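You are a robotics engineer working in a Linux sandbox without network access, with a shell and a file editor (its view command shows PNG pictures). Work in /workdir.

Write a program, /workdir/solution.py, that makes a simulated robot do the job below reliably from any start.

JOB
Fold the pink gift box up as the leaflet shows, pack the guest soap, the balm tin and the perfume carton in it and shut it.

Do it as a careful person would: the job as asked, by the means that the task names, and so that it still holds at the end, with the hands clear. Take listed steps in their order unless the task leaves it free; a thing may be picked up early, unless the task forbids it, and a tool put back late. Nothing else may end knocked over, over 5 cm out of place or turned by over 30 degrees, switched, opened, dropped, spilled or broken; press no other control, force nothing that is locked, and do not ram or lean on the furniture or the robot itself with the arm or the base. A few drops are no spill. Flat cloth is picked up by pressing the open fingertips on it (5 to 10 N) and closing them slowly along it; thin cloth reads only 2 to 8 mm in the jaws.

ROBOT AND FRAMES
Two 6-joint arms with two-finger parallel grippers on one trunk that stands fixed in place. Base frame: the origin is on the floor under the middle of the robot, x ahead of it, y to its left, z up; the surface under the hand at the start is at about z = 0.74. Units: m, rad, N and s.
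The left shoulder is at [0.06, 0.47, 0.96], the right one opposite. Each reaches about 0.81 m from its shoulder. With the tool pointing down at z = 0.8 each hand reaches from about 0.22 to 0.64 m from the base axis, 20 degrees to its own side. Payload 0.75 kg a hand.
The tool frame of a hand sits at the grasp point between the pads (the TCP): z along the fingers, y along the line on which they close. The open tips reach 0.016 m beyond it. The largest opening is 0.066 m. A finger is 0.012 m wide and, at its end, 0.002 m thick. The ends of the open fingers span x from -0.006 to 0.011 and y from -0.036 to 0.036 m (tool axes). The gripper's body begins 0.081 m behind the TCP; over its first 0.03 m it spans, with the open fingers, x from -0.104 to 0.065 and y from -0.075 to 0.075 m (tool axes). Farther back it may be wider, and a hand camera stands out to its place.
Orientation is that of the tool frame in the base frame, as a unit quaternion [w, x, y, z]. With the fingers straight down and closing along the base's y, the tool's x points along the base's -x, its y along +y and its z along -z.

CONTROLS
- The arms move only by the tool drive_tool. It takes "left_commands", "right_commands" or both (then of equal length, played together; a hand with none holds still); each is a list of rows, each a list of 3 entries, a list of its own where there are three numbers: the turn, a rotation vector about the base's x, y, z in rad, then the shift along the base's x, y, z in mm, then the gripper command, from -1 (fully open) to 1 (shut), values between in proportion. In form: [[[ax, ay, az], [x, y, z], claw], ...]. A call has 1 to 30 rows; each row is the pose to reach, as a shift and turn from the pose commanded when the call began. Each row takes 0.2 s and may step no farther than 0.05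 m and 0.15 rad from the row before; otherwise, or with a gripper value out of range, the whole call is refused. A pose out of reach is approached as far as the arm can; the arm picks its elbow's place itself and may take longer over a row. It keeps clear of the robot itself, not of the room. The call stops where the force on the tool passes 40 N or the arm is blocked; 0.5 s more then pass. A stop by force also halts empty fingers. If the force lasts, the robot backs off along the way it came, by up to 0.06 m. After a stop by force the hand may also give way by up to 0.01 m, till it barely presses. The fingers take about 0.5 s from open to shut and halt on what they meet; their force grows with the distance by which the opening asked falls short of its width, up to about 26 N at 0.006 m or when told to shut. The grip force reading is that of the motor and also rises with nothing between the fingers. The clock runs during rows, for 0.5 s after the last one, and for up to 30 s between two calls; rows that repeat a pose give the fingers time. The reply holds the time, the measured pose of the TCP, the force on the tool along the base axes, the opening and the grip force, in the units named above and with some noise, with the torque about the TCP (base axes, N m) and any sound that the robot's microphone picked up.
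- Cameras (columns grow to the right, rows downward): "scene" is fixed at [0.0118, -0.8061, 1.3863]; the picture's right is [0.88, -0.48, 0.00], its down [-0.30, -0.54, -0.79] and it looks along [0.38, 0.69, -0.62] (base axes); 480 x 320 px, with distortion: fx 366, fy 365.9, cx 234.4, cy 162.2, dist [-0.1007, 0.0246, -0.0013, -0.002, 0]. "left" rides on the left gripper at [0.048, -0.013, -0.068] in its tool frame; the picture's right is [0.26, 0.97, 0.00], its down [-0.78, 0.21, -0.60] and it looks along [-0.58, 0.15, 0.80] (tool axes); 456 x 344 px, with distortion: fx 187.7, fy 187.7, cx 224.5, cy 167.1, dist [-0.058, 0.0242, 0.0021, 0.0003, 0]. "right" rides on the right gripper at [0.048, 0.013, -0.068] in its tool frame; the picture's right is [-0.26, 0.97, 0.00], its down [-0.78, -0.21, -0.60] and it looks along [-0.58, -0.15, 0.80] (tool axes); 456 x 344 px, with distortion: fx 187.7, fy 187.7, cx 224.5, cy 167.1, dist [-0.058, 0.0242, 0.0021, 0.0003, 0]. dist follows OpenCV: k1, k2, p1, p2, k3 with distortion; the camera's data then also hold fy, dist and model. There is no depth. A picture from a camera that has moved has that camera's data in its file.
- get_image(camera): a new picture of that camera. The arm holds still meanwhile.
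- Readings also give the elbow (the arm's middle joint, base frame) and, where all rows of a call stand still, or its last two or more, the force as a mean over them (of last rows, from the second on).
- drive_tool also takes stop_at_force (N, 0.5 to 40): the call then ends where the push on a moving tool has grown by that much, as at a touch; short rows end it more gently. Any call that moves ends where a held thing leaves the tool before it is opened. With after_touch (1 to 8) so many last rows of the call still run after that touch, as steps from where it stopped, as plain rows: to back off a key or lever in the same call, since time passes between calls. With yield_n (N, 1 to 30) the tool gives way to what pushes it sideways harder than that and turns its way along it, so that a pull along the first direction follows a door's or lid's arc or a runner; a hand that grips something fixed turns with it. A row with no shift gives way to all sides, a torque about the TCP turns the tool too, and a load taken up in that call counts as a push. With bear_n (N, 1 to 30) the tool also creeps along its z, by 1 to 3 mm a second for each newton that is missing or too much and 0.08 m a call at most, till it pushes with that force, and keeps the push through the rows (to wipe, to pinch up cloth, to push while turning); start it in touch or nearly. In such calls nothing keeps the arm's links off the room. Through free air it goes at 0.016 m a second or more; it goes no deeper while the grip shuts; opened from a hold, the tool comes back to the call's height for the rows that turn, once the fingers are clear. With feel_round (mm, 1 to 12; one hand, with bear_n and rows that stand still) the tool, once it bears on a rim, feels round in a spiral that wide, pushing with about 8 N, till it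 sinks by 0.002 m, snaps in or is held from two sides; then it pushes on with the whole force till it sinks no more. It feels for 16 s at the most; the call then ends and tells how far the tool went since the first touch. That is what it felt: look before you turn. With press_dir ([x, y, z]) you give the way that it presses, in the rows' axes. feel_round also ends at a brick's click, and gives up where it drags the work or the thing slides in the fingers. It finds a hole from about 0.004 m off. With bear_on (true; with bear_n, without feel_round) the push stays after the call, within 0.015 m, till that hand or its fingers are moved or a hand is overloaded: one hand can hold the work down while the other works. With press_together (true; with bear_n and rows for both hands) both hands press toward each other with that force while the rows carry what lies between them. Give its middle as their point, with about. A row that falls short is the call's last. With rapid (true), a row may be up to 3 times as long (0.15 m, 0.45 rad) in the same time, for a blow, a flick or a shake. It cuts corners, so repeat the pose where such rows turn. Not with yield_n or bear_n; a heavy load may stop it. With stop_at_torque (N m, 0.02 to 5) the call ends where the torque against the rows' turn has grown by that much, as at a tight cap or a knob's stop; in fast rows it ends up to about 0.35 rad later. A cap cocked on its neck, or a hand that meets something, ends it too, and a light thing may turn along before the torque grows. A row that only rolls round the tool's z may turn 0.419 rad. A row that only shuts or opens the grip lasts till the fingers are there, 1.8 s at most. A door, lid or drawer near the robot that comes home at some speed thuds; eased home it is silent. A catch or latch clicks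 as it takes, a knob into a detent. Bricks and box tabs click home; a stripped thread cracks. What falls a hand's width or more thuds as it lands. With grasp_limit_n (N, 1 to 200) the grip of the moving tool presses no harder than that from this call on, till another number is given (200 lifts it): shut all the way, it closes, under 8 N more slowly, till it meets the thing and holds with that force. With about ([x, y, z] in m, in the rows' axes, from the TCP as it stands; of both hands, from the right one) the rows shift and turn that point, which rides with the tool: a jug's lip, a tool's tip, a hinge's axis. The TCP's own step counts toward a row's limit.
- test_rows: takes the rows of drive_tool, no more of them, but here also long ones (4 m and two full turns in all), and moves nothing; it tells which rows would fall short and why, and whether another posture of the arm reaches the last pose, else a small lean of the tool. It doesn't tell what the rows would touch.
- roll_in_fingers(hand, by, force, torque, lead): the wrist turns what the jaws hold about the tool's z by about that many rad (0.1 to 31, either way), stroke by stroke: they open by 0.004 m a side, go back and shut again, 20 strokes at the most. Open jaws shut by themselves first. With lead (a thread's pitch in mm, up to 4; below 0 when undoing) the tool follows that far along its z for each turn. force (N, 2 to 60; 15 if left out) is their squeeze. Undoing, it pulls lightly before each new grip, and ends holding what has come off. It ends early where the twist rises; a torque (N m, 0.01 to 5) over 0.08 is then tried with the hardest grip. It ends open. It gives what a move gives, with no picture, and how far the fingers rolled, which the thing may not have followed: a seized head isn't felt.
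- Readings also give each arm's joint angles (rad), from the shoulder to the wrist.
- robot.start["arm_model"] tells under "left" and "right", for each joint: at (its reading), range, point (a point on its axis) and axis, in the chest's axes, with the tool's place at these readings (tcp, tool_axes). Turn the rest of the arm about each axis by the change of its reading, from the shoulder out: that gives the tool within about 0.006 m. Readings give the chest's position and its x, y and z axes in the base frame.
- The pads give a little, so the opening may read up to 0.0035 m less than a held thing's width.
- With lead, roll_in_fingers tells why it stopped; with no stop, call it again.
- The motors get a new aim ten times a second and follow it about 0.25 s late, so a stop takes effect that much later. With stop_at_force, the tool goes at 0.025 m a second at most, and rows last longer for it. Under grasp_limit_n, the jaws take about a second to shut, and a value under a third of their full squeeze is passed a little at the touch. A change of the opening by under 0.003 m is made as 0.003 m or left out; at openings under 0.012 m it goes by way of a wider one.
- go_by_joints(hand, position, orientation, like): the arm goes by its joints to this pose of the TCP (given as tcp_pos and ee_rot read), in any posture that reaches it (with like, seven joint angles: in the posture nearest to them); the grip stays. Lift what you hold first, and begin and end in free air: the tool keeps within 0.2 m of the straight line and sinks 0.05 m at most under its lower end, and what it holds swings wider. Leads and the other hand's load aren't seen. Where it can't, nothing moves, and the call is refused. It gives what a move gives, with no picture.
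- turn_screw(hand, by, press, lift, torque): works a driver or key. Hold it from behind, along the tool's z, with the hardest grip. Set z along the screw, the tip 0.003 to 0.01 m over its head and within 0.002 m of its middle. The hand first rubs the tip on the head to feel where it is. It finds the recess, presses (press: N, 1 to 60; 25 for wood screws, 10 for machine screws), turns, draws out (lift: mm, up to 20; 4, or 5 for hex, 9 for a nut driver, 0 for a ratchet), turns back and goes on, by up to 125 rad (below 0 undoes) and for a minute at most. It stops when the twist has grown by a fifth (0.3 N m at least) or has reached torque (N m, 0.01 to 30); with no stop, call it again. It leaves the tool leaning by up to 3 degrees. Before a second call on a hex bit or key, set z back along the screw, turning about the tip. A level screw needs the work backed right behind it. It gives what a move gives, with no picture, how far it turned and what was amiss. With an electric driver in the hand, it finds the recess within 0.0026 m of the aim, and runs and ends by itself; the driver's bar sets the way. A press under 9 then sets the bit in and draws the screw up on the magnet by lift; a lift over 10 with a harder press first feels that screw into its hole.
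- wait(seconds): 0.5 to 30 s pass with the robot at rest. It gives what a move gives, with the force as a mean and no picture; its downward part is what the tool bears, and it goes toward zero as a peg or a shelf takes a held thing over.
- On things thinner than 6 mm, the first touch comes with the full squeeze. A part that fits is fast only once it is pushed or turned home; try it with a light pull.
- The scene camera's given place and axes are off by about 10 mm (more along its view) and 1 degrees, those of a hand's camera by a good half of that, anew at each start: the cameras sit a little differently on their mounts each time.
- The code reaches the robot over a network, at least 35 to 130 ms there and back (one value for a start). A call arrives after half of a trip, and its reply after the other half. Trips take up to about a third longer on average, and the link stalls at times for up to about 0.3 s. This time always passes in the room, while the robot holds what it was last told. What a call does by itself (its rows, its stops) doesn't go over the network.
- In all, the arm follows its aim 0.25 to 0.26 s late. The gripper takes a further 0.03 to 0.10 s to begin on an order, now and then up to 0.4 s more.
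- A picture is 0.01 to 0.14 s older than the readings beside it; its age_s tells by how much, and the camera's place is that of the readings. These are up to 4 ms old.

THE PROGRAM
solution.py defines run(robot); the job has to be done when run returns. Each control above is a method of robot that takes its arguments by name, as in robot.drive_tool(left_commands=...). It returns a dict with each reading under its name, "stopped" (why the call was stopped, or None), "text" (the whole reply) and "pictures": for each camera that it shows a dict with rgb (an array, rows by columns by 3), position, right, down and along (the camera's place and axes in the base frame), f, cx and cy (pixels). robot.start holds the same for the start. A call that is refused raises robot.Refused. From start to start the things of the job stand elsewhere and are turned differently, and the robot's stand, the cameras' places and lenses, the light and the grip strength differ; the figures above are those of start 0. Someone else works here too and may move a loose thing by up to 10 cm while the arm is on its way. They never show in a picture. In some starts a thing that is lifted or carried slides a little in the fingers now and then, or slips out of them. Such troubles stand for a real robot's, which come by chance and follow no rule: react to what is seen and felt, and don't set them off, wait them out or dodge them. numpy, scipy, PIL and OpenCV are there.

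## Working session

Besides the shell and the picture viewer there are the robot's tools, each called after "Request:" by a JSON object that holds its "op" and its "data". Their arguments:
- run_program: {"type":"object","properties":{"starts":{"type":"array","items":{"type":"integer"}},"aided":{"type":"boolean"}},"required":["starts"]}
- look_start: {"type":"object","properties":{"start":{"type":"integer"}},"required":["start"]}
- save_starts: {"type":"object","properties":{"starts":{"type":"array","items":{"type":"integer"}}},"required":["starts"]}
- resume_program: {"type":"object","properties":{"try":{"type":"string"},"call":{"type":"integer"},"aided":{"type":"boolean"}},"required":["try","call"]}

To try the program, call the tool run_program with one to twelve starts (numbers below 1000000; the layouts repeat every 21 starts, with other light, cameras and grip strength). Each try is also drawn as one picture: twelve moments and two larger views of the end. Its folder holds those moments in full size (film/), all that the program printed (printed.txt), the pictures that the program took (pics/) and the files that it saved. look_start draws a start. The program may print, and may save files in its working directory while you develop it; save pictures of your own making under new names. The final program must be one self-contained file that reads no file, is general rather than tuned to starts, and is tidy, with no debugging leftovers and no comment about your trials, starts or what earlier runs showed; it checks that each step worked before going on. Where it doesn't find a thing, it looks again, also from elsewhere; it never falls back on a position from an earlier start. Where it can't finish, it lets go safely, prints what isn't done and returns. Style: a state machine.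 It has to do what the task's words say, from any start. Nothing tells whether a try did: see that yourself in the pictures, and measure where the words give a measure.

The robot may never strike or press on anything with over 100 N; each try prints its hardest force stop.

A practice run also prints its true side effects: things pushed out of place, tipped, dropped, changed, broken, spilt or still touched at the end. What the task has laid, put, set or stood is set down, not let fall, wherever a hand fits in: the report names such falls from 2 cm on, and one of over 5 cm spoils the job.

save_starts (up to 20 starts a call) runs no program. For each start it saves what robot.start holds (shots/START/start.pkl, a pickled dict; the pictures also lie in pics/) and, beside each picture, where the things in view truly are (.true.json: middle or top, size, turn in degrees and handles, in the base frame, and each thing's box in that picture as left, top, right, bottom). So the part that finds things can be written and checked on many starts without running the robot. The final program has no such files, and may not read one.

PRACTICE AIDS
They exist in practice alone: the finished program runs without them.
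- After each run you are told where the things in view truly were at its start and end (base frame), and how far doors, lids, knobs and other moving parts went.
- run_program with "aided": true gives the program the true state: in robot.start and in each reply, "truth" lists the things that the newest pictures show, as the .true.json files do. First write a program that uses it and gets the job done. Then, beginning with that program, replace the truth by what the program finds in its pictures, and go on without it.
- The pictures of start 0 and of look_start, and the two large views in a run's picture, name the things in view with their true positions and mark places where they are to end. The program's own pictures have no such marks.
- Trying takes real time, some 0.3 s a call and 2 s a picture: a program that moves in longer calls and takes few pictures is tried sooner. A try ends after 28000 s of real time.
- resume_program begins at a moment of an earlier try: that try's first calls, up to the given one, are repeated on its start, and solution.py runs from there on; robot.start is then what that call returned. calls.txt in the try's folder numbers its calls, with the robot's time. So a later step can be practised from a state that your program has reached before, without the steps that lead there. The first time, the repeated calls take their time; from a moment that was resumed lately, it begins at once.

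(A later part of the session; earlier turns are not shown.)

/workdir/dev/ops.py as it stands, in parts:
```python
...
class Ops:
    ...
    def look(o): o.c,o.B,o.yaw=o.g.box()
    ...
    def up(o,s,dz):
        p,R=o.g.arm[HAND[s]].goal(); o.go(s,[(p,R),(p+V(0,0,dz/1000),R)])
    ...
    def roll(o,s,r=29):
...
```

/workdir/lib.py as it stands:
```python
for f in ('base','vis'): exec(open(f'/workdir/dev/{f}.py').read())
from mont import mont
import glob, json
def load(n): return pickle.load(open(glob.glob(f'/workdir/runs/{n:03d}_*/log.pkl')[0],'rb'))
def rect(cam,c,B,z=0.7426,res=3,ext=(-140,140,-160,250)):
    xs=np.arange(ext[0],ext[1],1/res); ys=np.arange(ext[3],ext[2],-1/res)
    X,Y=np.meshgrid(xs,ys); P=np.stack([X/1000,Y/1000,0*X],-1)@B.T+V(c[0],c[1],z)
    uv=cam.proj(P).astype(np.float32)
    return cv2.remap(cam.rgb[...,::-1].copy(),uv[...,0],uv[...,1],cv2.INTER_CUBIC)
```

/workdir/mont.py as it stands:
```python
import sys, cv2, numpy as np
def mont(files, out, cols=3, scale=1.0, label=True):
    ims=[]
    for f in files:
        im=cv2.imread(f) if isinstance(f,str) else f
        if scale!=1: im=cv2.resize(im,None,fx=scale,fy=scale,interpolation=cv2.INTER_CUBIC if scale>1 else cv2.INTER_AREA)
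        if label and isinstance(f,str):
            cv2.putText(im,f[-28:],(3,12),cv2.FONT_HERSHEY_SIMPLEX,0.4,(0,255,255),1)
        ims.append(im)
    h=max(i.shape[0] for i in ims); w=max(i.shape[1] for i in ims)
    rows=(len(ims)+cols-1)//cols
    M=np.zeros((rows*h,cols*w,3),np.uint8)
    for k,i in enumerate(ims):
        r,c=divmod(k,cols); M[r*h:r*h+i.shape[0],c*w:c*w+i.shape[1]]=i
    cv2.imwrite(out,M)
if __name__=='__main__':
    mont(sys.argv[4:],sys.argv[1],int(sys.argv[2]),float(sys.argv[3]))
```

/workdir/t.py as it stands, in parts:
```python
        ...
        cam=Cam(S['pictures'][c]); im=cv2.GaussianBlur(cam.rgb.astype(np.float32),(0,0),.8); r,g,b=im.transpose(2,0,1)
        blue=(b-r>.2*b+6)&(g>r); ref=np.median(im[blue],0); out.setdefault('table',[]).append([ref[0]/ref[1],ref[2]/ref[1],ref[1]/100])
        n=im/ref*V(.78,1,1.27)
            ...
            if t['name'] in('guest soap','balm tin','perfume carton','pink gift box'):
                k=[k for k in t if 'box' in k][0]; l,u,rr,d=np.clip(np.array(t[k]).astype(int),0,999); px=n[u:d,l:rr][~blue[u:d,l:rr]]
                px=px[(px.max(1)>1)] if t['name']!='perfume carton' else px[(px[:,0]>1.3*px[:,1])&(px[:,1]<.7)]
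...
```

View /workdir/view/a.png

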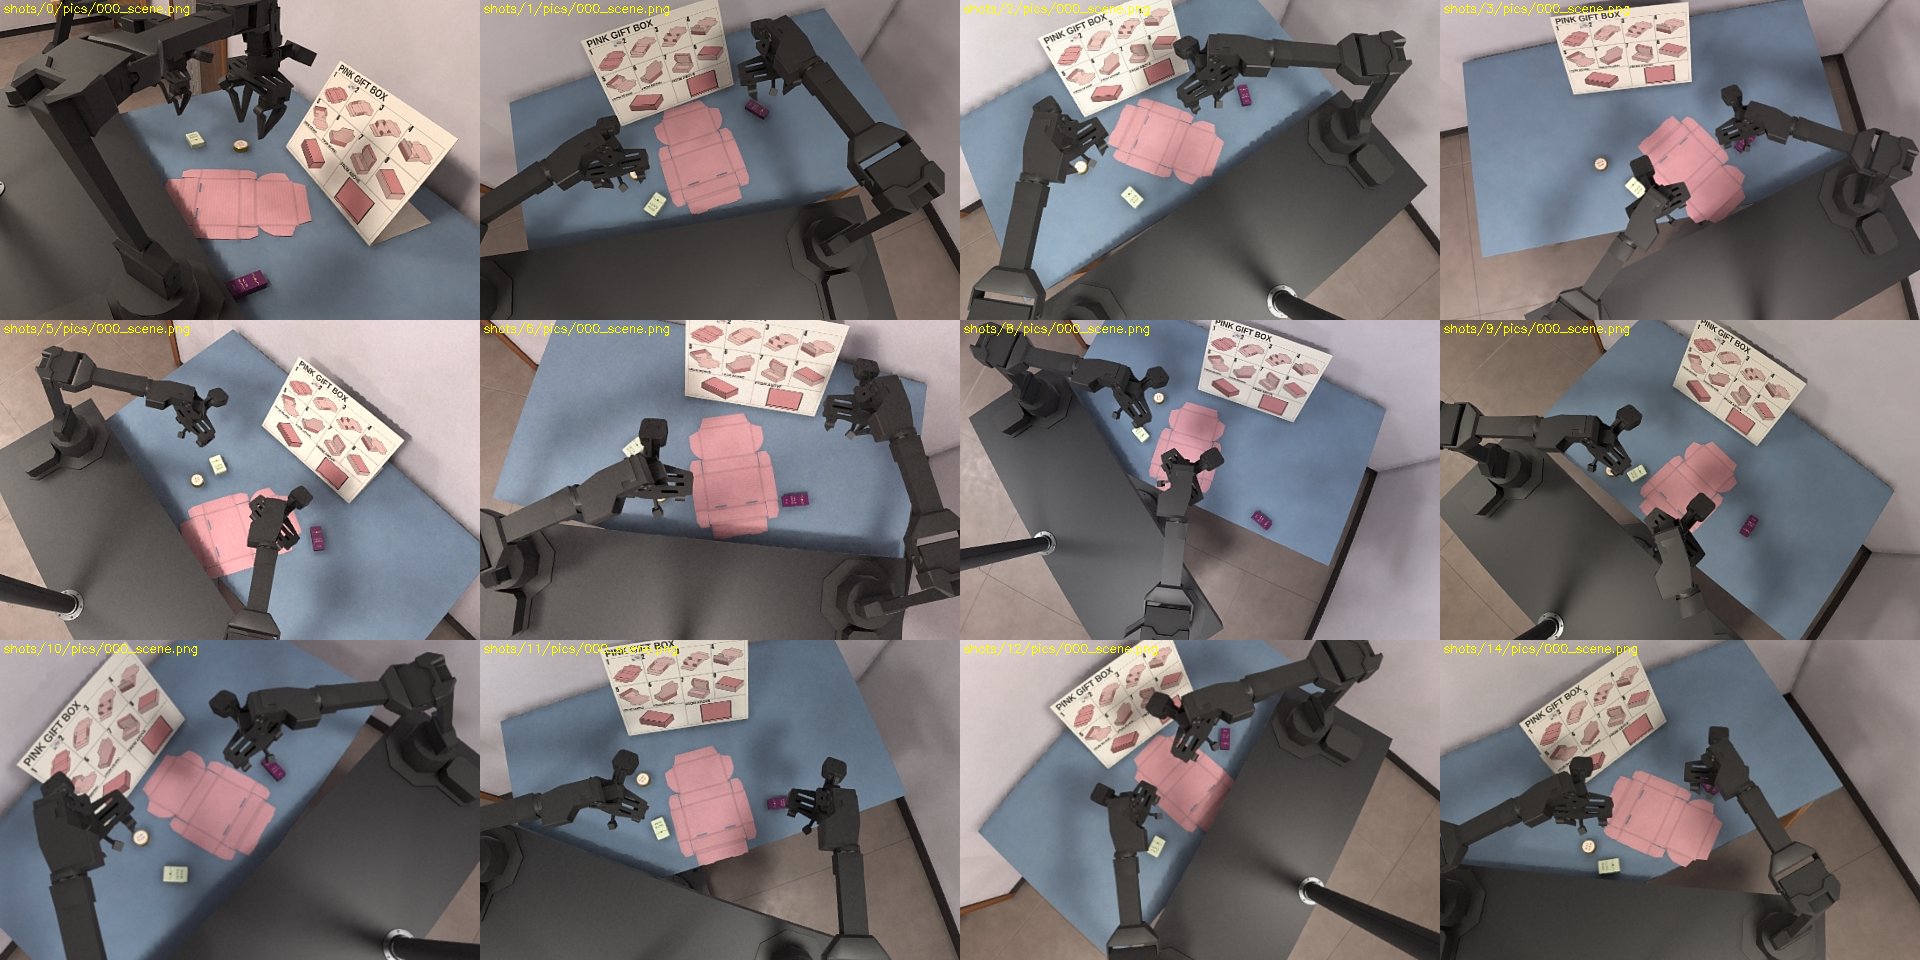

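```bash
cd /workdir && python lay.py && sed -i "s/k=\[k for k in t if 'box' in k\]\[0\]; l,u,rr,d=np.clip(np.array(t\[k\])/l,u,rr,d=np.clip(np.array(t.get('box',[0,0,0,0]))/" t.py && sed -i "s/blue=(b-r>.2\*b+6)&(g>r); ref/blue=(b-r>.2*b+6)\&(g>r)\n        if blue.sum()<500: print('noblue',i,c); continue\n        ref/" t.py && python t.py 2>&1 | cut -c1-1200
```

```text
6 [0.341, -0.109] -76.0 leaflet -94.0 [0.62 0.08] [ 0.59 -0.34] [[0.43, 0.21], [0.3, 0.11], [0.32, -0.3]]
noblue 0 scene
noblue 0 left
noblue 0 right
noblue 1 scene
noblue 1 left
noblue 1 right
noblue 2 scene
noblue 2 left
noblue 3 scene
noblue 5 scene
noblue 5 left
noblue 5 right
noblue 6 scene
noblue 6 right
noblue 7 left
noblue 8 right
noblue 9 scene
noblue 9 right
noblue 11 left
noblue 12 scene
noblue 13 right
noblue 14 scene
noblue 15 right
noblue 16 right
noblue 17 scene
noblue 17 left
noblue 17 right
noblue 18 scene
noblue 18 left
noblue 18 right
noblue 19 scene
noblue 19 right
noblue 20 scene
noblue 20 left
noblue 20 right
table 28 R/G [0.81 0.84 0.86 0.88 0.88] B/G [1.12 1.14 1.16 1.19 1.2 ] G [1.02 1.05 1.24 1.42 1.71]
pink gift box 28 R/G [1.13 1.22 1.25 1.27 1.28] B/G [1.13 1.13 1.14 1.15 1.16] G [0.99 1.02 1.18 1.3  1.33]
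guest soap 21 R/G [0.86 0.88 0.88 0.9  0.9 ] B/G [0.93 0.94 0.96 1.04 1.11] G [1.07 1.41 1.58 1.76 1.87]
balm tin 23 R/G [0.9  0.94 0.99 1.01 1.02] B/G [0.97 0.98 1.   1.03 1.06] G [1.35 1.42 1.62 1.72 1.82]
perfume carton 19 R/G [1.57 1.64 1.71 1.91 2.01] B/G [1.67 1.77 1.87 2.04 2.13] G [0.33 0.35 0.38 0.45 0.46]
[{'name': 'guest soap', 'centre': [0.271, -0.019, 0.749], 'size': [0.042, 0.066, 0.019], 'yaw': -133.0, 'tilt': 0, 'foot_top_z': [0.74, 0.759], 'box': [163, 192, 188, 217]}, {'name': 'balm tin', 'centre': [0.381, 0.03, 0.749], 'size': [0.044, 0.044, 0.019], 'yaw': 21.0, 'tilt': 0, 'foot_top_z': [0.74, 0.759], 'box': [149, 172, 159, 181]}, {'name': 'perfume carton', 'centre': [0.543, -0.395, 0.75], 'size': [0.034, 0.078, 0.02], 'yaw': 135.0, 'tilt': 0, 'foot_top_z': [0.74, 0.76], 'box': [265, 99, 289, 120]}]
```

View /workdir/view/a.png

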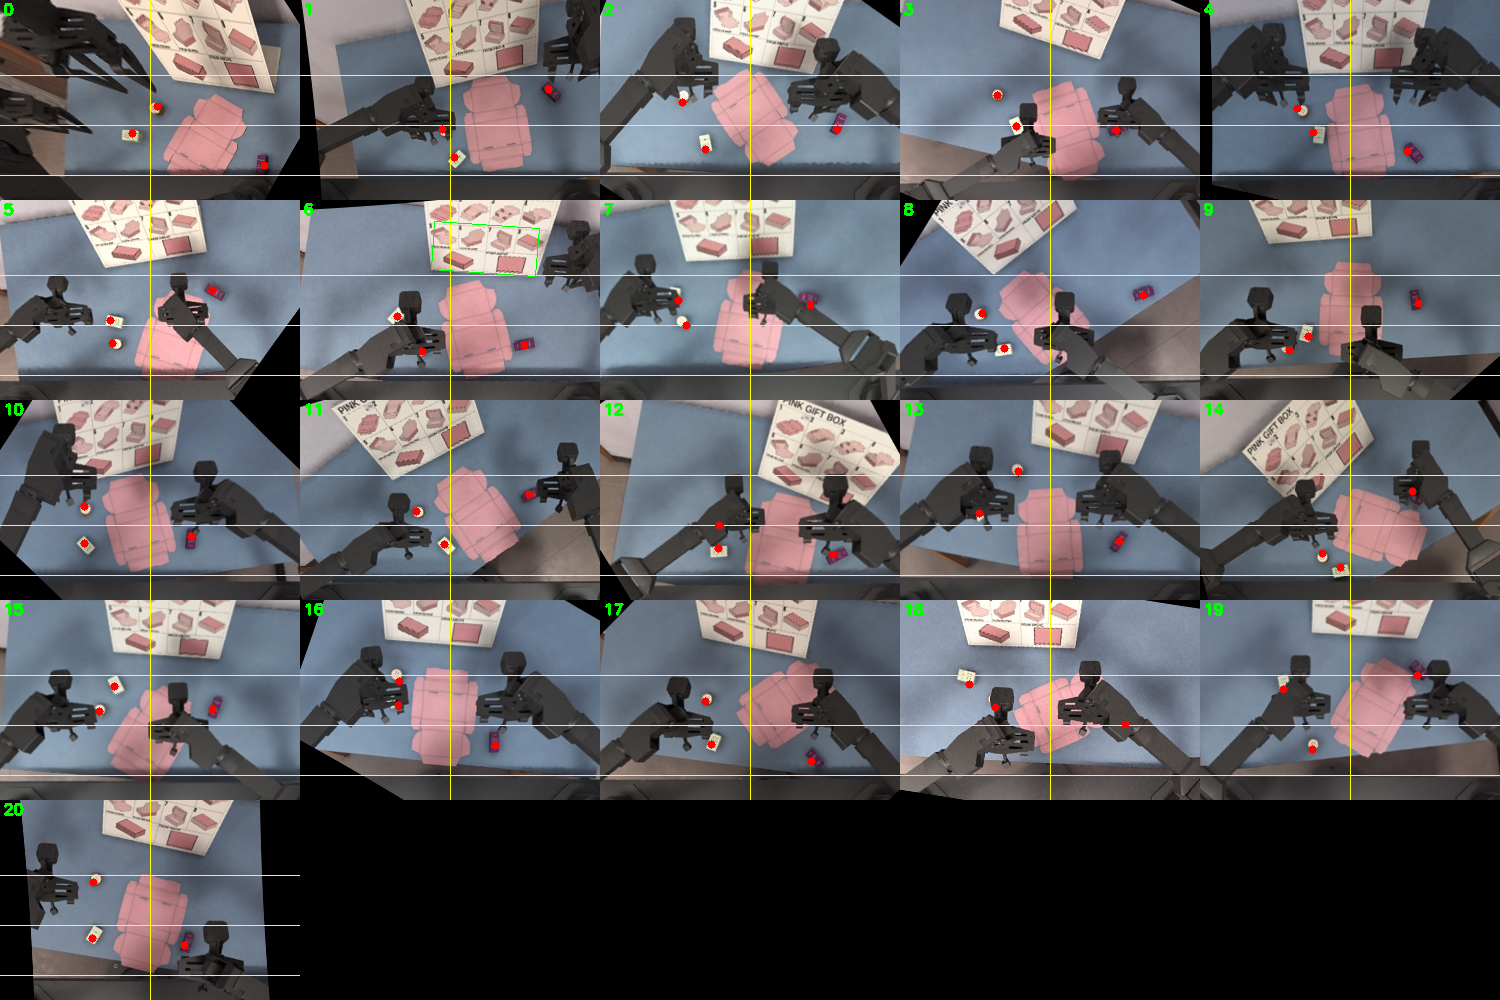

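```bash
cd /workdir && cat > t.py <<'E'
from lib import *
ims=[]
for i in (0,1,5,17,18,20):
    S=pickle.load(open(f'shots/{i}/start.pkl','rb'))
    for c in('scene','left','right'):
        im=S['pictures'][c]['rgb']; png=cv2.imread(f'shots/{i}/pics/000_{c}.png')[...,::-1]
        f=im.astype(float); m=(f[...,2]>f[...,0]*1.1)&(f[...,1]>50)
        print(i,c,im.dtype,np.abs(f-png).mean().round(2),np.median(f[m],0),m.mean().round(2))
        if c!='scene': ims.append(im[...,::-1].copy())
mont(ims,'view/a.png',4)
E
python t.py
```

```text
0 scene uint8 0.0 [104. 113. 124.] 0.22
0 left uint8 0.0 [ 87.  96. 108.] 0.3
0 right uint8 0.0 [107. 116. 128.] 0.3
1 scene uint8 0.0 [ 92. 102. 114.] 0.21
1 left uint8 0.0 [ 98. 111. 122.] 0.27
1 right uint8 0.0 [ 90. 101. 111.] 0.34
5 scene uint8 0.0 [124. 138. 156.] 0.3
5 left uint8 0.0 [114. 127. 139.] 0.39
5 right uint8 0.0 [130. 144. 157.] 0.37
17 scene uint8 0.0 [ 88.  98. 110.] 0.22
17 left uint8 0.0 [104. 116. 128.] 0.33
17 right uint8 0.0 [ 92. 102. 111.] 0.38
18 scene uint8 0.0 [134. 146. 164.] 0.42
18 left uint8 0.0 [141. 152. 172.] 0.28
18 right uint8 0.0 [134. 145. 161.] 0.35
20 scene uint8 0.0 [101. 112. 129.] 0.31
20 left uint8 0.0 [112. 126. 141.] 0.4
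20 right uint8 0.0 [110. 120. 135.] 0.3
```

View /workdir/view/a.png

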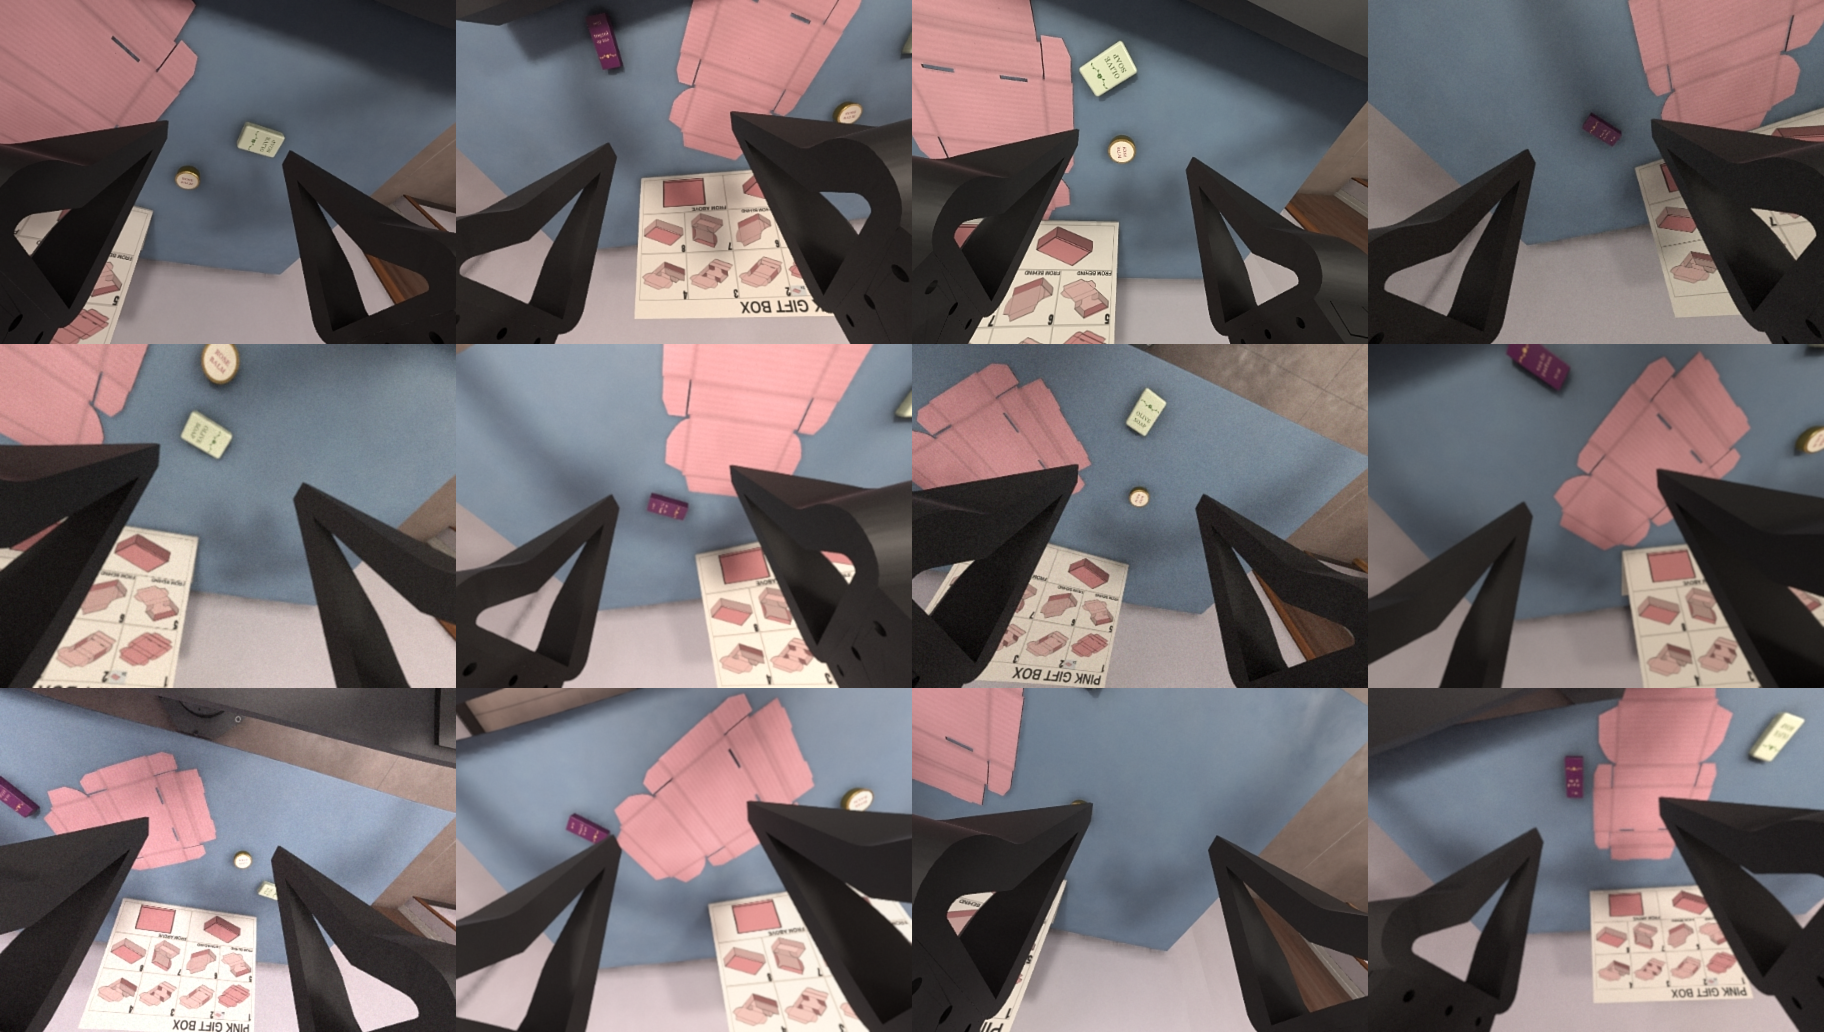

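```bash
cd /workdir && python mont.py view/a.png 2 2.0 runs/043_start7/pics/*.png; cat runs/043_start7/calls.txt | tail -3; python -c "
import cv2
im=cv2.imread('shots/0/pics/000_left.png')[...,::-1]
print(im[120,350],im[230,230],im[50,80],im[140,260],im[180,186],im[320,230],im[200,60],im[250,125])"
```

```text
221 643.4 s drive_tool
222 664.0 s wait
223 664.0 s get_image
[ 83  91 102] [78 87 99] [181 125 126] [178 172 145] [173 148 133] [166 152 154] [32 29 29] [199 184 169]
```

View /workdir/view/a.png

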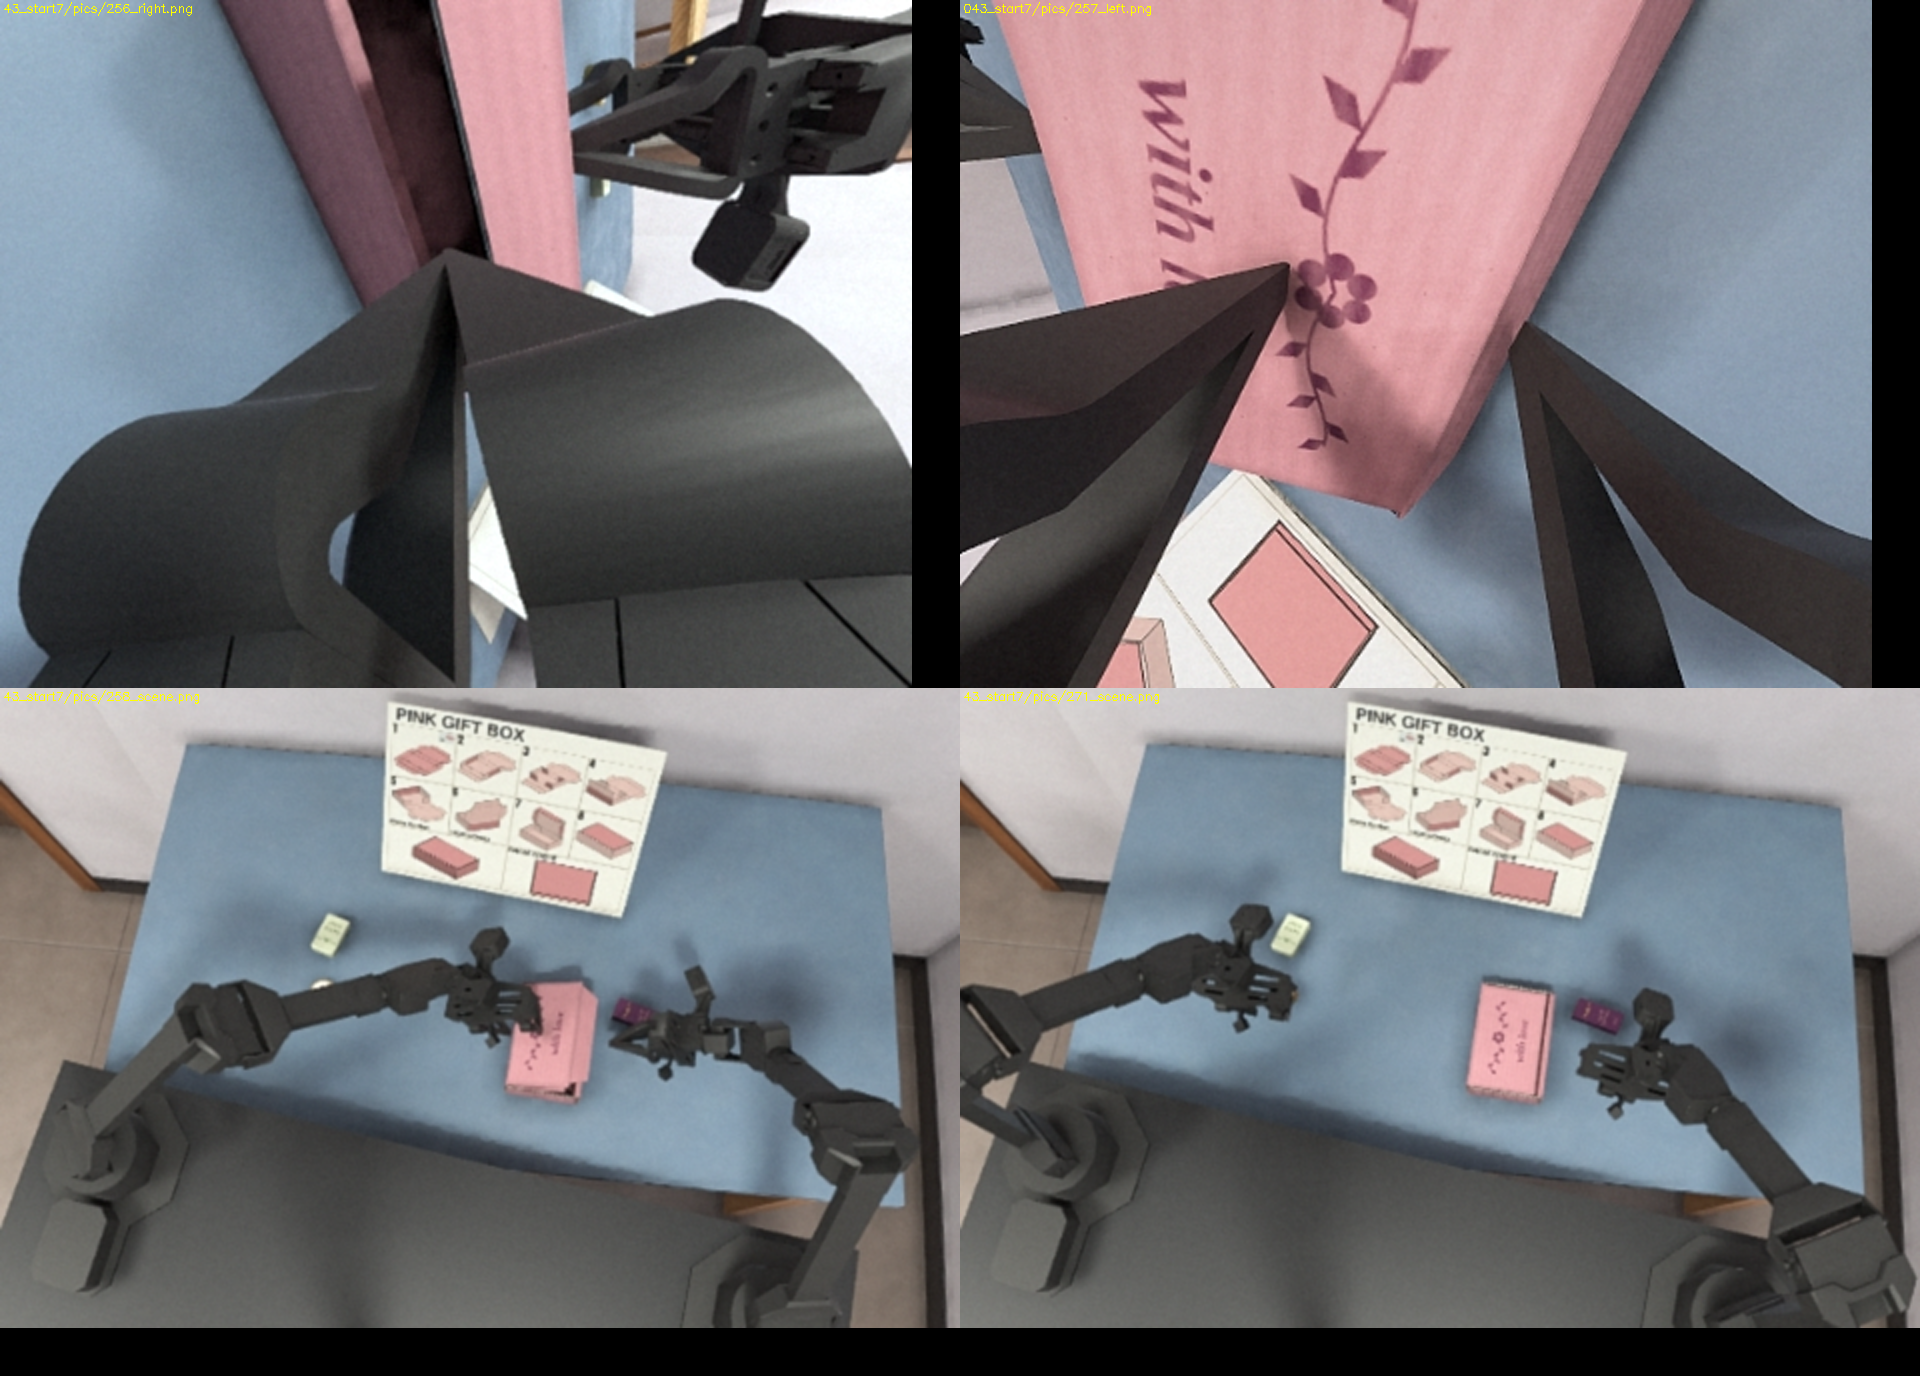

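```bash
mkdir -p /workdir/src && cd /workdir && cat > src/00_head.py <<'E'
"""Fold a flat gift box, pack three gifts in it and shut it, with two arms.

Lengths are in mm, forces in N and angles in degrees, except joint angles (rad).
The world frame is the robot's base frame raised to the table top. The box frame has
its origin under the middle of the box's floor, x along the long side and y toward the lid.
"""
from collections import Counter, namedtuple
from itertools import product

import cv2
import numpy as np
from numpy.linalg import norm
from scipy.ndimage import map_coordinates
from scipy.optimize import least_squares
from scipy.spatial import ConvexHull, cKDTree
from scipy.spatial.transform import Rotation


class Trouble(Exception):
    """A step went wrong; it can be tried again after a new look."""


class GiveUp(Exception):
    """The job can't be finished."""


# ---------------------------------------------------------------- geometry

def V(*values):
    return np.array(values, float)


ZERO, UP = V(0, 0, 0), V(0, 0, 1)
TABLE = V(0, 0, 740)


def cs(degrees):
    return np.cos(np.radians(degrees)), np.sin(np.radians(degrees))


def wrap(degrees, period=360):
    return (degrees + period / 2) % period - period / 2


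def unit(v):
    return v / (norm(v, axis=-1, keepdims=True) + 1e-9)


def about(axis, radians):
    """Rotation matrices about the x (0), y (1) or z (2) axis."""
    i, j = (axis + 1) % 3, (axis + 2) % 3
    R = np.zeros(np.shape(radians) + (3, 3))
    R[..., axis, axis] = 1
    R[..., i, i] = R[..., j, j] = np.cos(radians)
    R[..., j, i] = np.sin(radians)
    R[..., i, j] = -R[..., j, i]
    return R


def Ry(degrees):
    return about(1, np.radians(degrees))


def Rz(degrees):
    return about(2, np.radians(degrees))


def rot(vector):
    return cv2.Rodrigues(np.asarray(vector, float))[0]


def rotvec(R):
    return Rotation.from_matrix(R).as_rotvec()


def aim(azimuth, tilt, roll=0):
    """Tool axes with the fingers tilted from straight down toward an azimuth."""
    return Rz(azimuth) @ Ry(180 - tilt) @ Rz(roll)


def placed(points, place):
    """Points of a thing in the world when it stands at (x, y, yaw); place may be many."""
    place = np.asarray(place, float)
    return points @ Rz(-place[..., 2]) + (place * V(1, 1, 0))[..., None, :]


class Pose(namedtuple("Pose", "p R width force", defaults=(0, ZERO))):
    """A hand's position, axes, opening and the force that its fingertips exert."""

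    def at(self, place):
        """This pose, given in the frame of a thing, when the thing stands at (x, y, yaw)."""
        place = np.asarray(place, float)
        R = Rz(place[..., 2])
        return Pose(R @ self.p + place * V(1, 1, 0), R @ self.R, self.width, R @ self.force)

    def raised(self, height):
        return self._replace(p=self.p + height * UP)

    def opened(self, width):
        return self._replace(width=width)

    def pushing(self, x=0, y=0, z=0):
        return self._replace(force=V(x, y, z))


E
cat > src/10_arm.py <<'E'
# ---------------------------------------------------------------- arms

UPPER_ARM, FOREARM, HAND = 305.9, 300.0, 199.7
ELBOW_CRANK = V(0, 0.196, -0.196, 0, 0, 0)
JOINT_RANGE = V((-3.0, -1.6, 0.1, -3.0, 0.12, -3.0), (3.0, 1.39, 2.85, 3.0, 2.18, 3.0))
STIFFNESS = V(50, 280, 280, 60, 120, 25) * 1000        # N mm per rad
# How far each joint must be commanded past its aim when it moves down or up.
LAG = V((-3, -33, -16, -4, -5, -4), (3, -4.5, 0, 4, 4, 4)) / 1000
FULL_OPEN, JAW_STEP, TIP = 66, 3.1, 16.5

Row = namedtuple("Row", "joints width force")
Order = namedtuple("Order", "joints width row")


class Arm:
    """Kinematics, calibration and commanded state of one arm."""

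    def __init__(self, name, start):
        self.name = name
        self.side = side = 1 if name == "right" else -1
        self.shoulder = V(60, -470 * side, 960) - TABLE
        self.sign = V(side, 1, 1, side, 1, side)
        self.offset = np.zeros(6)               # true joint angles less their readings
        self.mount_error = np.zeros(6)          # the camera's turn and shift on the hand
        w, x, y, z = start[name + "_ee_rot"]
        R = Rotation.from_quat([x, y, z, w]).as_matrix()
        eye, axes = camera_pose(start["pictures"][name])
        self.mount = R.T @ (eye + TABLE - 1000 * V(*start[name + "_tcp_pos"])), R.T @ axes
        self.read(start)
        self.jaws = self.width
        self.restart(self.joints)

    def read(self, reply):
        if self.name + "_width" in reply:
            angles = np.delete(reply[self.name + "_joint angles"], 2)
            self.joints = angles * self.sign + ELBOW_CRANK
            self.width = 1000 * reply[self.name + "_width"]

    def restart(self, joints):
        self.row = Row(joints, self.jaws, ZERO)
        self.sent, self.lag = joints, np.zeros(6)

    def chain(self, q):
        """Elbow, wrist, tool position, tool axes and joint axes at the angles q."""
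        q = np.moveaxis(q, -1, 0)
        upper = about(2, q[0]) @ about(1, q[1])
        fore = upper @ about(1, q[2]) @ about(2, q[3])
        R = fore @ about(1, q[4]) @ about(2, q[5])
        elbow = self.shoulder + UPPER_ARM * upper[..., 2]
        wrist = elbow + FOREARM * fore[..., 2]
        axes = UP, upper[..., 1], upper[..., 1], fore[..., 2], fore[..., 1], R[..., 2]
        return elbow, wrist, wrist + HAND * R[..., 2], R, axes

    def nominal(self, joints):
        return self.chain(joints)[2:4]

    def pose(self):
        """Where the hand truly is."""
        return Pose(*self.nominal(self.joints + self.offset), self.width)

    def goal(self):
        """Where the hand was last told to be, without the force."""
        return Pose(*self.nominal(self.row.joints + self.offset), self.row.width)

    def eye_in_hand(self, error):
        return self.mount[0] + error[3:], rot(np.radians(error[:3])) @ self.mount[1]

    def eye(self, joints):
        """True place and axes of the hand's camera at these readings."""
        p, R = self.nominal(joints + self.offset)
        eye, axes = self.eye_in_hand(self.mount_error)
        return p + R @ eye, R @ axes

    def solve(self, p, R):
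        """Readings at which the tool truly has this pose, and their room (rad) to the limits."""
        x, y, z = np.moveaxis(p - HAND * R[..., 2] - self.shoulder, -1, 0)
        c = (x * x + y * y + z * z - UPPER_ARM ** 2 - FOREARM ** 2) / (2 * UPPER_ARM * FOREARM)
        waist, elbow = np.arctan2(y, x), np.arccos(np.clip(c, -1, 1))
        shoulder = np.arctan2(np.hypot(x, y), z) - np.arctan2(
            FOREARM * np.sin(elbow), UPPER_ARM + FOREARM * np.cos(elbow))
        M = about(1, -shoulder - elbow) @ about(2, -waist) @ R
        q = np.stack([waist, shoulder, elbow, np.arctan2(M[..., 1, 2], M[..., 0, 2]),
                      np.arccos(np.clip(M[..., 2, 2], -1, 1)),
                      np.arctan2(M[..., 2, 1], -M[..., 2, 0])], -1) - self.offset
        room = np.minimum(q - JOINT_RANGE[0], JOINT_RANGE[1] - q).min(-1)
        return q, np.minimum(room, 0.99 - c)

    def loaded(self, row):
        """The joint aims at which the soft joints exert the row's force."""
        elbow, wrist, p, R, axes = self.chain(row.joints + self.offset)
        pivots = V(self.shoulder, self.shoulder, elbow, wrist, wrist, wrist)
        return row.joints + np.cross(axes, p + TIP * R[:, 2] - pivots) @ row.force / STIFFNESS

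    def rows(self, way, step):
        """Rows that take the tool in straight lines through the poses."""
        rows, start = [self.row], self.goal()
        for pose in way:
            last, end = rows[-1], self.solve(pose.p, pose.R)[0]
            count = 1 + int(max(norm(pose.p - start.p) / step, norm(pose.force - last.force) / 4,
                                norm(rotvec(pose.R @ start.R.T)) / 0.1,
                                np.abs(end - last.joints).max() / 0.2))
            for t in np.arange(1, count + 1) / count:
                R = self.nominal(last.joints + (end - last.joints) * t + self.offset)[1]
                joints, room = self.solve(start.p + (pose.p - start.p) * t, R)
                if room < 0:
                    raise Trouble(f"the {self.name} hand can't reach {pose.p.round()}")
                rows.append(Row(joints, last.width + (pose.width - last.width) * t,
                                last.force + (pose.force - last.force) * t))
            start = pose
        return rows[1:]

    def orders(self, rows):
        """What to send so that the arm follows the rows in spite of its friction.

        The jaws are quicker than the arm, so their orders come a row late; they
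        also make no step that is smaller than JAW_STEP.
        """
        orders, width, before = [], self.jaws, self.row
        for row in rows:
            target = self.loaded(row)
            change = target - self.loaded(before)
            self.lag = np.where(change > 3e-4, LAG[1], np.where(change < -3e-4, LAG[0], self.lag))
            rest = abs(before.width - rows[-1].width)
            if len(orders) == len(rows) - 1:
                width = row.width
            elif abs(before.width - width) > JAW_STEP and not 1e-6 < rest < JAW_STEP:
                width = before.width
            orders.append(Order(target + self.lag, width, row))
            before = row
        return orders

    def shift(self, start, end):
        """Turn and shift of the tool between two sets of commanded angles."""
        (p0, R0), (p1, R1) = self.nominal(start), self.nominal(end)
        return rotvec(R1 @ R0.T), p1 - p0


class Rig:
    """Moves the arms to true poses and takes pictures."""

    def __init__(self, robot):
        self.robot = robot
        self.right, self.left = self.arms = Arm("right", robot.start), Arm("left", robot.start)

    def call(self, tool, **arguments):
        try:
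            reply = getattr(self.robot, tool)(**arguments)
        except self.robot.Refused as refusal:
            raise Trouble(f"{tool} was refused: {refusal}") from None
        for arm in self.arms:
            arm.read(reply)
        return reply

    def picture(self, arm=None):
        name = arm.name if arm else "scene"
        return View(self.call("get_image", camera=name)["pictures"][name], arm)

    def command(self, arm, joints):
        """Set the arm's commanded pose outright."""
        p, R = arm.nominal(joints)
        x, y, z, w = Rotation.from_matrix(R).as_quat().tolist()
        self.call("go_by_joints", hand=arm.name, position=((p + TABLE) / 1000).tolist(),
                  orientation=[w, x, y, z],
                  like=np.insert((joints - ELBOW_CRANK) * arm.sign, 2, 0).tolist())
        arm.sent = joints

    def jump(self, arm, pose):
        self.command(arm, arm.solve(pose.p, pose.R)[0])
        arm.restart(arm.sent)

    def move(self, ways, step=25, carrying=False, **options):
        """Take each arm of ways through its poses, at the same time, by step mm a row."""
        rows = {arm: arm.rows(way, step) for arm, way in ways.items()}
        count = max(map(len, rows.values()))
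        orders = {arm: arm.orders(r + r[-1:] * (count - len(r))) for arm, r in rows.items()}
        queue, last = [], {arm: arm.sent for arm in ways}
        for i in range(count):
            shifts = [arm.shift(last[arm], orders[arm][i].joints) for arm in ways]
            parts = 1 + int(max(max(norm(turn) / 0.14, norm(way) / 46) for turn, way in shifts))
            for t in np.arange(1, parts + 1) / parts:
                queue.append({arm: o[i]._replace(joints=last[arm] + (o[i].joints - last[arm]) * t)
                              for arm, o in orders.items()})
            last = {arm: orders[arm][i].joints for arm in ways}
        while queue:
            del queue[:self.send(queue[:30], carrying, options)]

    def send(self, queue, carrying, options):
        """Play up to 30 rows; tell how many of them were played."""
        arms = list(queue[0])
        commands = {
            arm.name + "_commands": [
                [v.tolist() for v in arm.shift(arm.sent, orders[arm].joints)]
                + [float(np.clip(1 - 2 * orders[arm].width / FULL_OPEN, -1, 1))]
                for orders in queue]
            for arm in arms}
        reply = self.call("drive_tool", **commands, **options)
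        stop = reply["stopped"] or next((key for key in reply if "out of reach" in key), "")
        slipped = "held thing" in stop
        played = len(queue)
        if stop:
            played = min(played, next((int(w) for w in stop.split() if w.isdigit()), played)) or 1
        for arm in arms:
            arm.sent, arm.jaws, arm.row = queue[played - 1][arm]
            if slipped:
                self.command(arm, arm.sent)
        if stop and not slipped:
            for arm in self.arms if "force" in stop else arms:
                arm.restart(arm.joints)
        if stop and (carrying or not slipped):
            raise Trouble(stop)
        return played


E
cat > src/20_model.py <<'E'
# ---------------------------------------------------------------- the things

CARD = 3.0
SIDE_X, WALL_Y, WALL, EAR_Y = 86.5, 56.5, 41.3, 53.3
TOP_Y, INNER_Y, INNER = -97.8, -104.5, 38.0
LID_Y, FLAP_Y, FLAP = 97.5, 200.7, 32.3
WING_X, WING = 82.3, 32.7

# A panel's corners in the flat blank run anticlockwise; its crease joins the last to the first.
Panel = namedtuple("Panel", "name parent corners")


def cut_panels():
    def whole(half):
        return half + [(-x, y) for x, y in half[::-1]]

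    panels = [
        ("floor", None, whole([(SIDE_X, -WALL_Y), (SIDE_X, WALL_Y)])),
        ("front", "floor", whole([(-86.7, -WALL_Y), (-86.7, TOP_Y)])),
        ("top", "front", whole([(-82.5, TOP_Y), (-82.5, INNER_Y)])),
        ("inner", "top", whole([(-82.3, INNER_Y), (-82, -142.5), (-65, -142.5), (-63, -145.5),
                                (-32, -145.5), (-30, -142.5)])),
        ("back", "floor", whole([(86.6, WALL_Y), (86.6, LID_Y)])),
        ("lid", "back", whole([(WING_X, LID_Y), (WING_X, FLAP_Y)])),
        ("flap", "lid", whole([(77.2, FLAP_Y), (65.5, 233)]))]
    paired = [
        ("side", "floor", [(SIDE_X, -EAR_Y), (127.8, -EAR_Y), (127.8, EAR_Y), (SIDE_X, EAR_Y)]),
        ("front ear", "side", [(90, -EAR_Y), (90, -105.4), (115.8, -105.4), (125.8, -84.7),
                               (125.8, -EAR_Y)]),
        ("back ear", "side", [(125.8, EAR_Y), (125.8, 82.5), (115.6, 102.4), (90, 102.4),
                              (90, EAR_Y)]),
        ("wing", "lid", [(WING_X, 103.3), (95.4, 109.7), (106.4, 123.6), (115, 140.4),
                         (115, 181.4), (WING_X, 193.9)])]
    for (name, parent, corners), end in product(paired, (1, -1)):
        panels.append(((name, end), (parent, end) if parent == "side" else parent,
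                       [(end * x, y) for x, y in corners[::end]]))
    return [Panel(name, parent, V(*[(x, y, CARD / 2) for x, y in corners]))
            for name, parent, corners in panels]


def edge_samples(spacing=4.0):
    """Points along the panels' edges: their panel, flat position and edge direction."""
    samples = []
    for index, panel in enumerate(PANELS):
        for a, b in zip(panel.corners, np.roll(panel.corners, -1, 0)):
            count = int((norm(b - a) - 2) / spacing)
            samples += [(index, a + (b - a) * (k + 0.75) / (count + 0.5), unit(b - a))
                        for k in range(count)]
    return [np.array(column) for column in zip(*samples)]


PANELS = cut_panels()
PANEL_INDEX = {panel.name: index for index, panel in enumerate(PANELS)}
EDGE_PANEL, EDGE_POINT, EDGE_ALONG = edge_samples()


class Box:
    """The box's place (x, y, yaw) and the angle of each crease, by its panel's name."""

    def __init__(self, values):
        self.values = np.zeros(len(PANELS) + 2)
        self.values[:len(values)] = values

    def __getitem__(self, name):
        return self.values[PANEL_INDEX[name] + 2]

    def __setitem__(self, name, angle):
        self.values[PANEL_INDEX[name] + 2] = angle

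    @property
    def place(self):
        return self.values[:3]

    def moved(self, place):
        return Box(np.r_[place, self.values[3:]])

    def frames(self):
        """For each panel the turn and shift that take it from the flat blank into the world."""
        turns, shifts = [Rz(self.values[2])], [V(*self.values[:2], 0)]
        for panel, angle in zip(PANELS[1:], np.radians(self.values[3:])):
            parent, pivot = PANEL_INDEX[panel.parent], panel.corners[0]
            turns.append(turns[parent] @ rot(np.sign(pivot - panel.corners[-1]) * angle))
            shifts.append(shifts[parent] + (turns[parent] - turns[-1]) @ pivot)
        return np.array(turns), np.array(shifts)

    def polygons(self):
        return [panel.corners @ R.T + t for panel, R, t in zip(PANELS, *self.frames())]

    def edges(self):
        """The edge samples in the world, and their panels' axes."""
        turns, shifts = self.frames()
        turns = turns[EDGE_PANEL]
        return np.einsum("nij,nj->ni", turns, EDGE_POINT) + shifts[EDGE_PANEL], turns


Gift = namedtuple("Gift", "name width length height")
SOAP = Gift("guest soap", 42, 66, 19)
CARTON = Gift("perfume carton", 34, 78, 20)
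TIN = Gift("balm tin", 44, 44, 19)
GIFTS = SOAP, CARTON, TIN


def gift_corners(gift):
    """The rim of a gift's underside and top in its own frame."""
    if gift is TIN:
        rim = np.transpose(cs(np.arange(0, 360, 20)))
    else:
        rim = V((-1, -1), (1, -1), (1, 1), (-1, 1))
    return V(*[(x * gift.width / 2, y * gift.length / 2, z)
               for z in (0, gift.height) for x, y in rim])


# The leaflet's board: its foot lies on its own y axis and it leans back toward its x.
LEAFLET = V((0, 210, 0), (0, -210, 0), (134, -210, 265), (134, 210, 265))
# The edge of the platform that carries the arms.
PLATFORM_X, PLATFORM_Z = 177, 93


E
cat > src/30_vision.py <<'E'
def camera_pose(picture):
    u, _, vt = np.linalg.svd(V(picture["right"], picture["down"], picture["along"]).T)
    return 1000 * V(*picture["position"]) - TABLE, u @ vt
E
cat > L.py <<'E'
import glob,json,pickle,time,sys,os
for _f in sorted(glob.glob('/workdir/src/*.py')): exec(compile(open(_f).read(),_f,'exec'))
from mont import mont
np.set_printoptions(precision=1,suppress=True,linewidth=200)
def load(n,s='*'): return pickle.load(open(glob.glob(f'/workdir/runs/{n:03d}_start{s}/log.pkl')[0],'rb'))
def shot(i):
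    S=pickle.load(open(f'/workdir/shots/{i}/start.pkl','rb')); T={}
    for f in glob.glob(f'/workdir/shots/{i}/pics/*.true.json'):
        for t in json.load(open(f))['things']: T[t['name']]=t
    return S,T
def tplace(t): return V(t['centre'][0]*1000,t['centre'][1]*1000,t['yaw'])
E
cat > t.py <<'E'
from L import *
E=[];st={}
for i in range(21):
    S,T=shot(i)
    for h in('left','right'):
        a=Arm(h,S); P=a.pose(); w,x,y,z=S[h+'_ee_rot']
        E.append(np.r_[P.p+TABLE-1000*V(*S[h+'_tcp_pos']),np.degrees(rotvec(P.R@Rotation.from_quat([x,y,z,w]).as_matrix().T)),np.abs(a.solve(P.p,P.R)[0]-a.joints).max()*1e3])
    for c in('scene','left','right'):
        d=S['pictures'][c]; K=V((d['f'],0,d['cx']),(0,d['fy'],d['cy']),(0,0,1)); im=cv2.GaussianBlur(cv2.undistort(d['rgb'],K,d['dist']).astype(np.float32),(0,0),.8)+4
        lg=np.log(im); f=np.dstack([lg[...,0]-lg[...,1],lg[...,2]-lg[...,1],lg[...,1]]); m=(f[...,1]-f[...,0]>.07)&(im[...,1]>45); ref=np.median(f[m],0); f-=ref
        def add(k,px):
            if len(px)>20: st.setdefault(k,[]).append(np.r_[np.median(px,0),1.48*np.median(np.abs(px-np.median(px,0)),0)])
        add('table',f[m]+ref); p,R=camera_pose(d)
        def poly(X):
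            u=((X-p)@R)@K.T
            M=np.zeros(m.shape,np.uint8)
            if u[:,2].min()>10: cv2.fillConvexPoly(M,cv2.convexHull((u[:,:2]/u[:,2:]).astype(np.int32)),1)
            return M>0
        add('dark',f[(f[...,2]<-.6)&~m&(f[...,0]<.35)])
        for g in GIFTS:
            if g.name in T:
                M=poly(placed(gift_corners(g),tplace(T[g.name]))); k=M&~m&((f[...,2]>0)&(f[...,0]<.36) if g is not CARTON else (f[...,0]>.4)&(f[...,2]<-.3))
                if k.sum()>.4*M.sum(): add(g.name,f[k])
        M=poly(Box(tplace(T['pink gift box'])).polygons()[0]); add('pink',f[M&~m&(f[...,2]>-.3)])
        if c=='scene': add('paper',f[(f[...,2]>.4)&(f[...,1]<-.15)]); add('wall',f[(f[...,2]>.1)&(f[...,1]>-.15)&~m&(f[...,0]<.3)])
np.set_printoptions(precision=2)
print(np.abs(E).max(0),np.mean(E,0))
for k,v in st.items(): print(k,len(v),*[np.percentile(np.array(v)[:,j],[0,50,100]) for j in range(5)])
E
python t.py
```

```text
[0.77 0.64 0.7  0.12 0.23 0.13 0.  ] [-0.04  0.02  0.06  0.01  0.05  0.    0.  ]
table 63 [-0.19 -0.12 -0.04] [0.09 0.12 0.17] [4.6  4.85 5.16] [0.01 0.01 0.02] [0.01 0.01 0.02]
dark 63 [0.16 0.18 0.2 ] [-0.15 -0.13 -0.11] [-1.32 -1.14 -0.74] [0.01 0.02 0.04] [0.01 0.02 0.04]
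guest soap 34 [0.09 0.11 0.13] [-0.29 -0.27 -0.2 ] [0.35 0.54 0.74] [0.   0.01 0.01] [0.01 0.02 0.05]
perfume carton 34 [0.58 0.73 0.86] [0.18 0.32 0.44] [-1.   -0.89 -0.71] [0.03 0.12 0.18] [0.04 0.11 0.18]
balm tin 27 [0.15 0.2  0.23] [-0.24 -0.22 -0.16] [0.36 0.49 0.65] [0.01 0.02 0.04] [0.01 0.02 0.04]
pink 62 [0.32 0.45 0.47] [-0.11 -0.1  -0.08] [-0.12  0.2   0.37] [0.   0.01 0.04] [0.   0.   0.01]
paper 21 [0.1  0.17 0.19] [-0.2  -0.19 -0.16] [0.5  0.56 0.66] [0.   0.01 0.02] [0.   0.01 0.01]
wall 21 [0.09 0.17 0.19] [-0.14 -0.11 -0.1 ] [0.23 0.35 0.52] [0.   0.01 0.02] [0.01 0.01 0.01]
```

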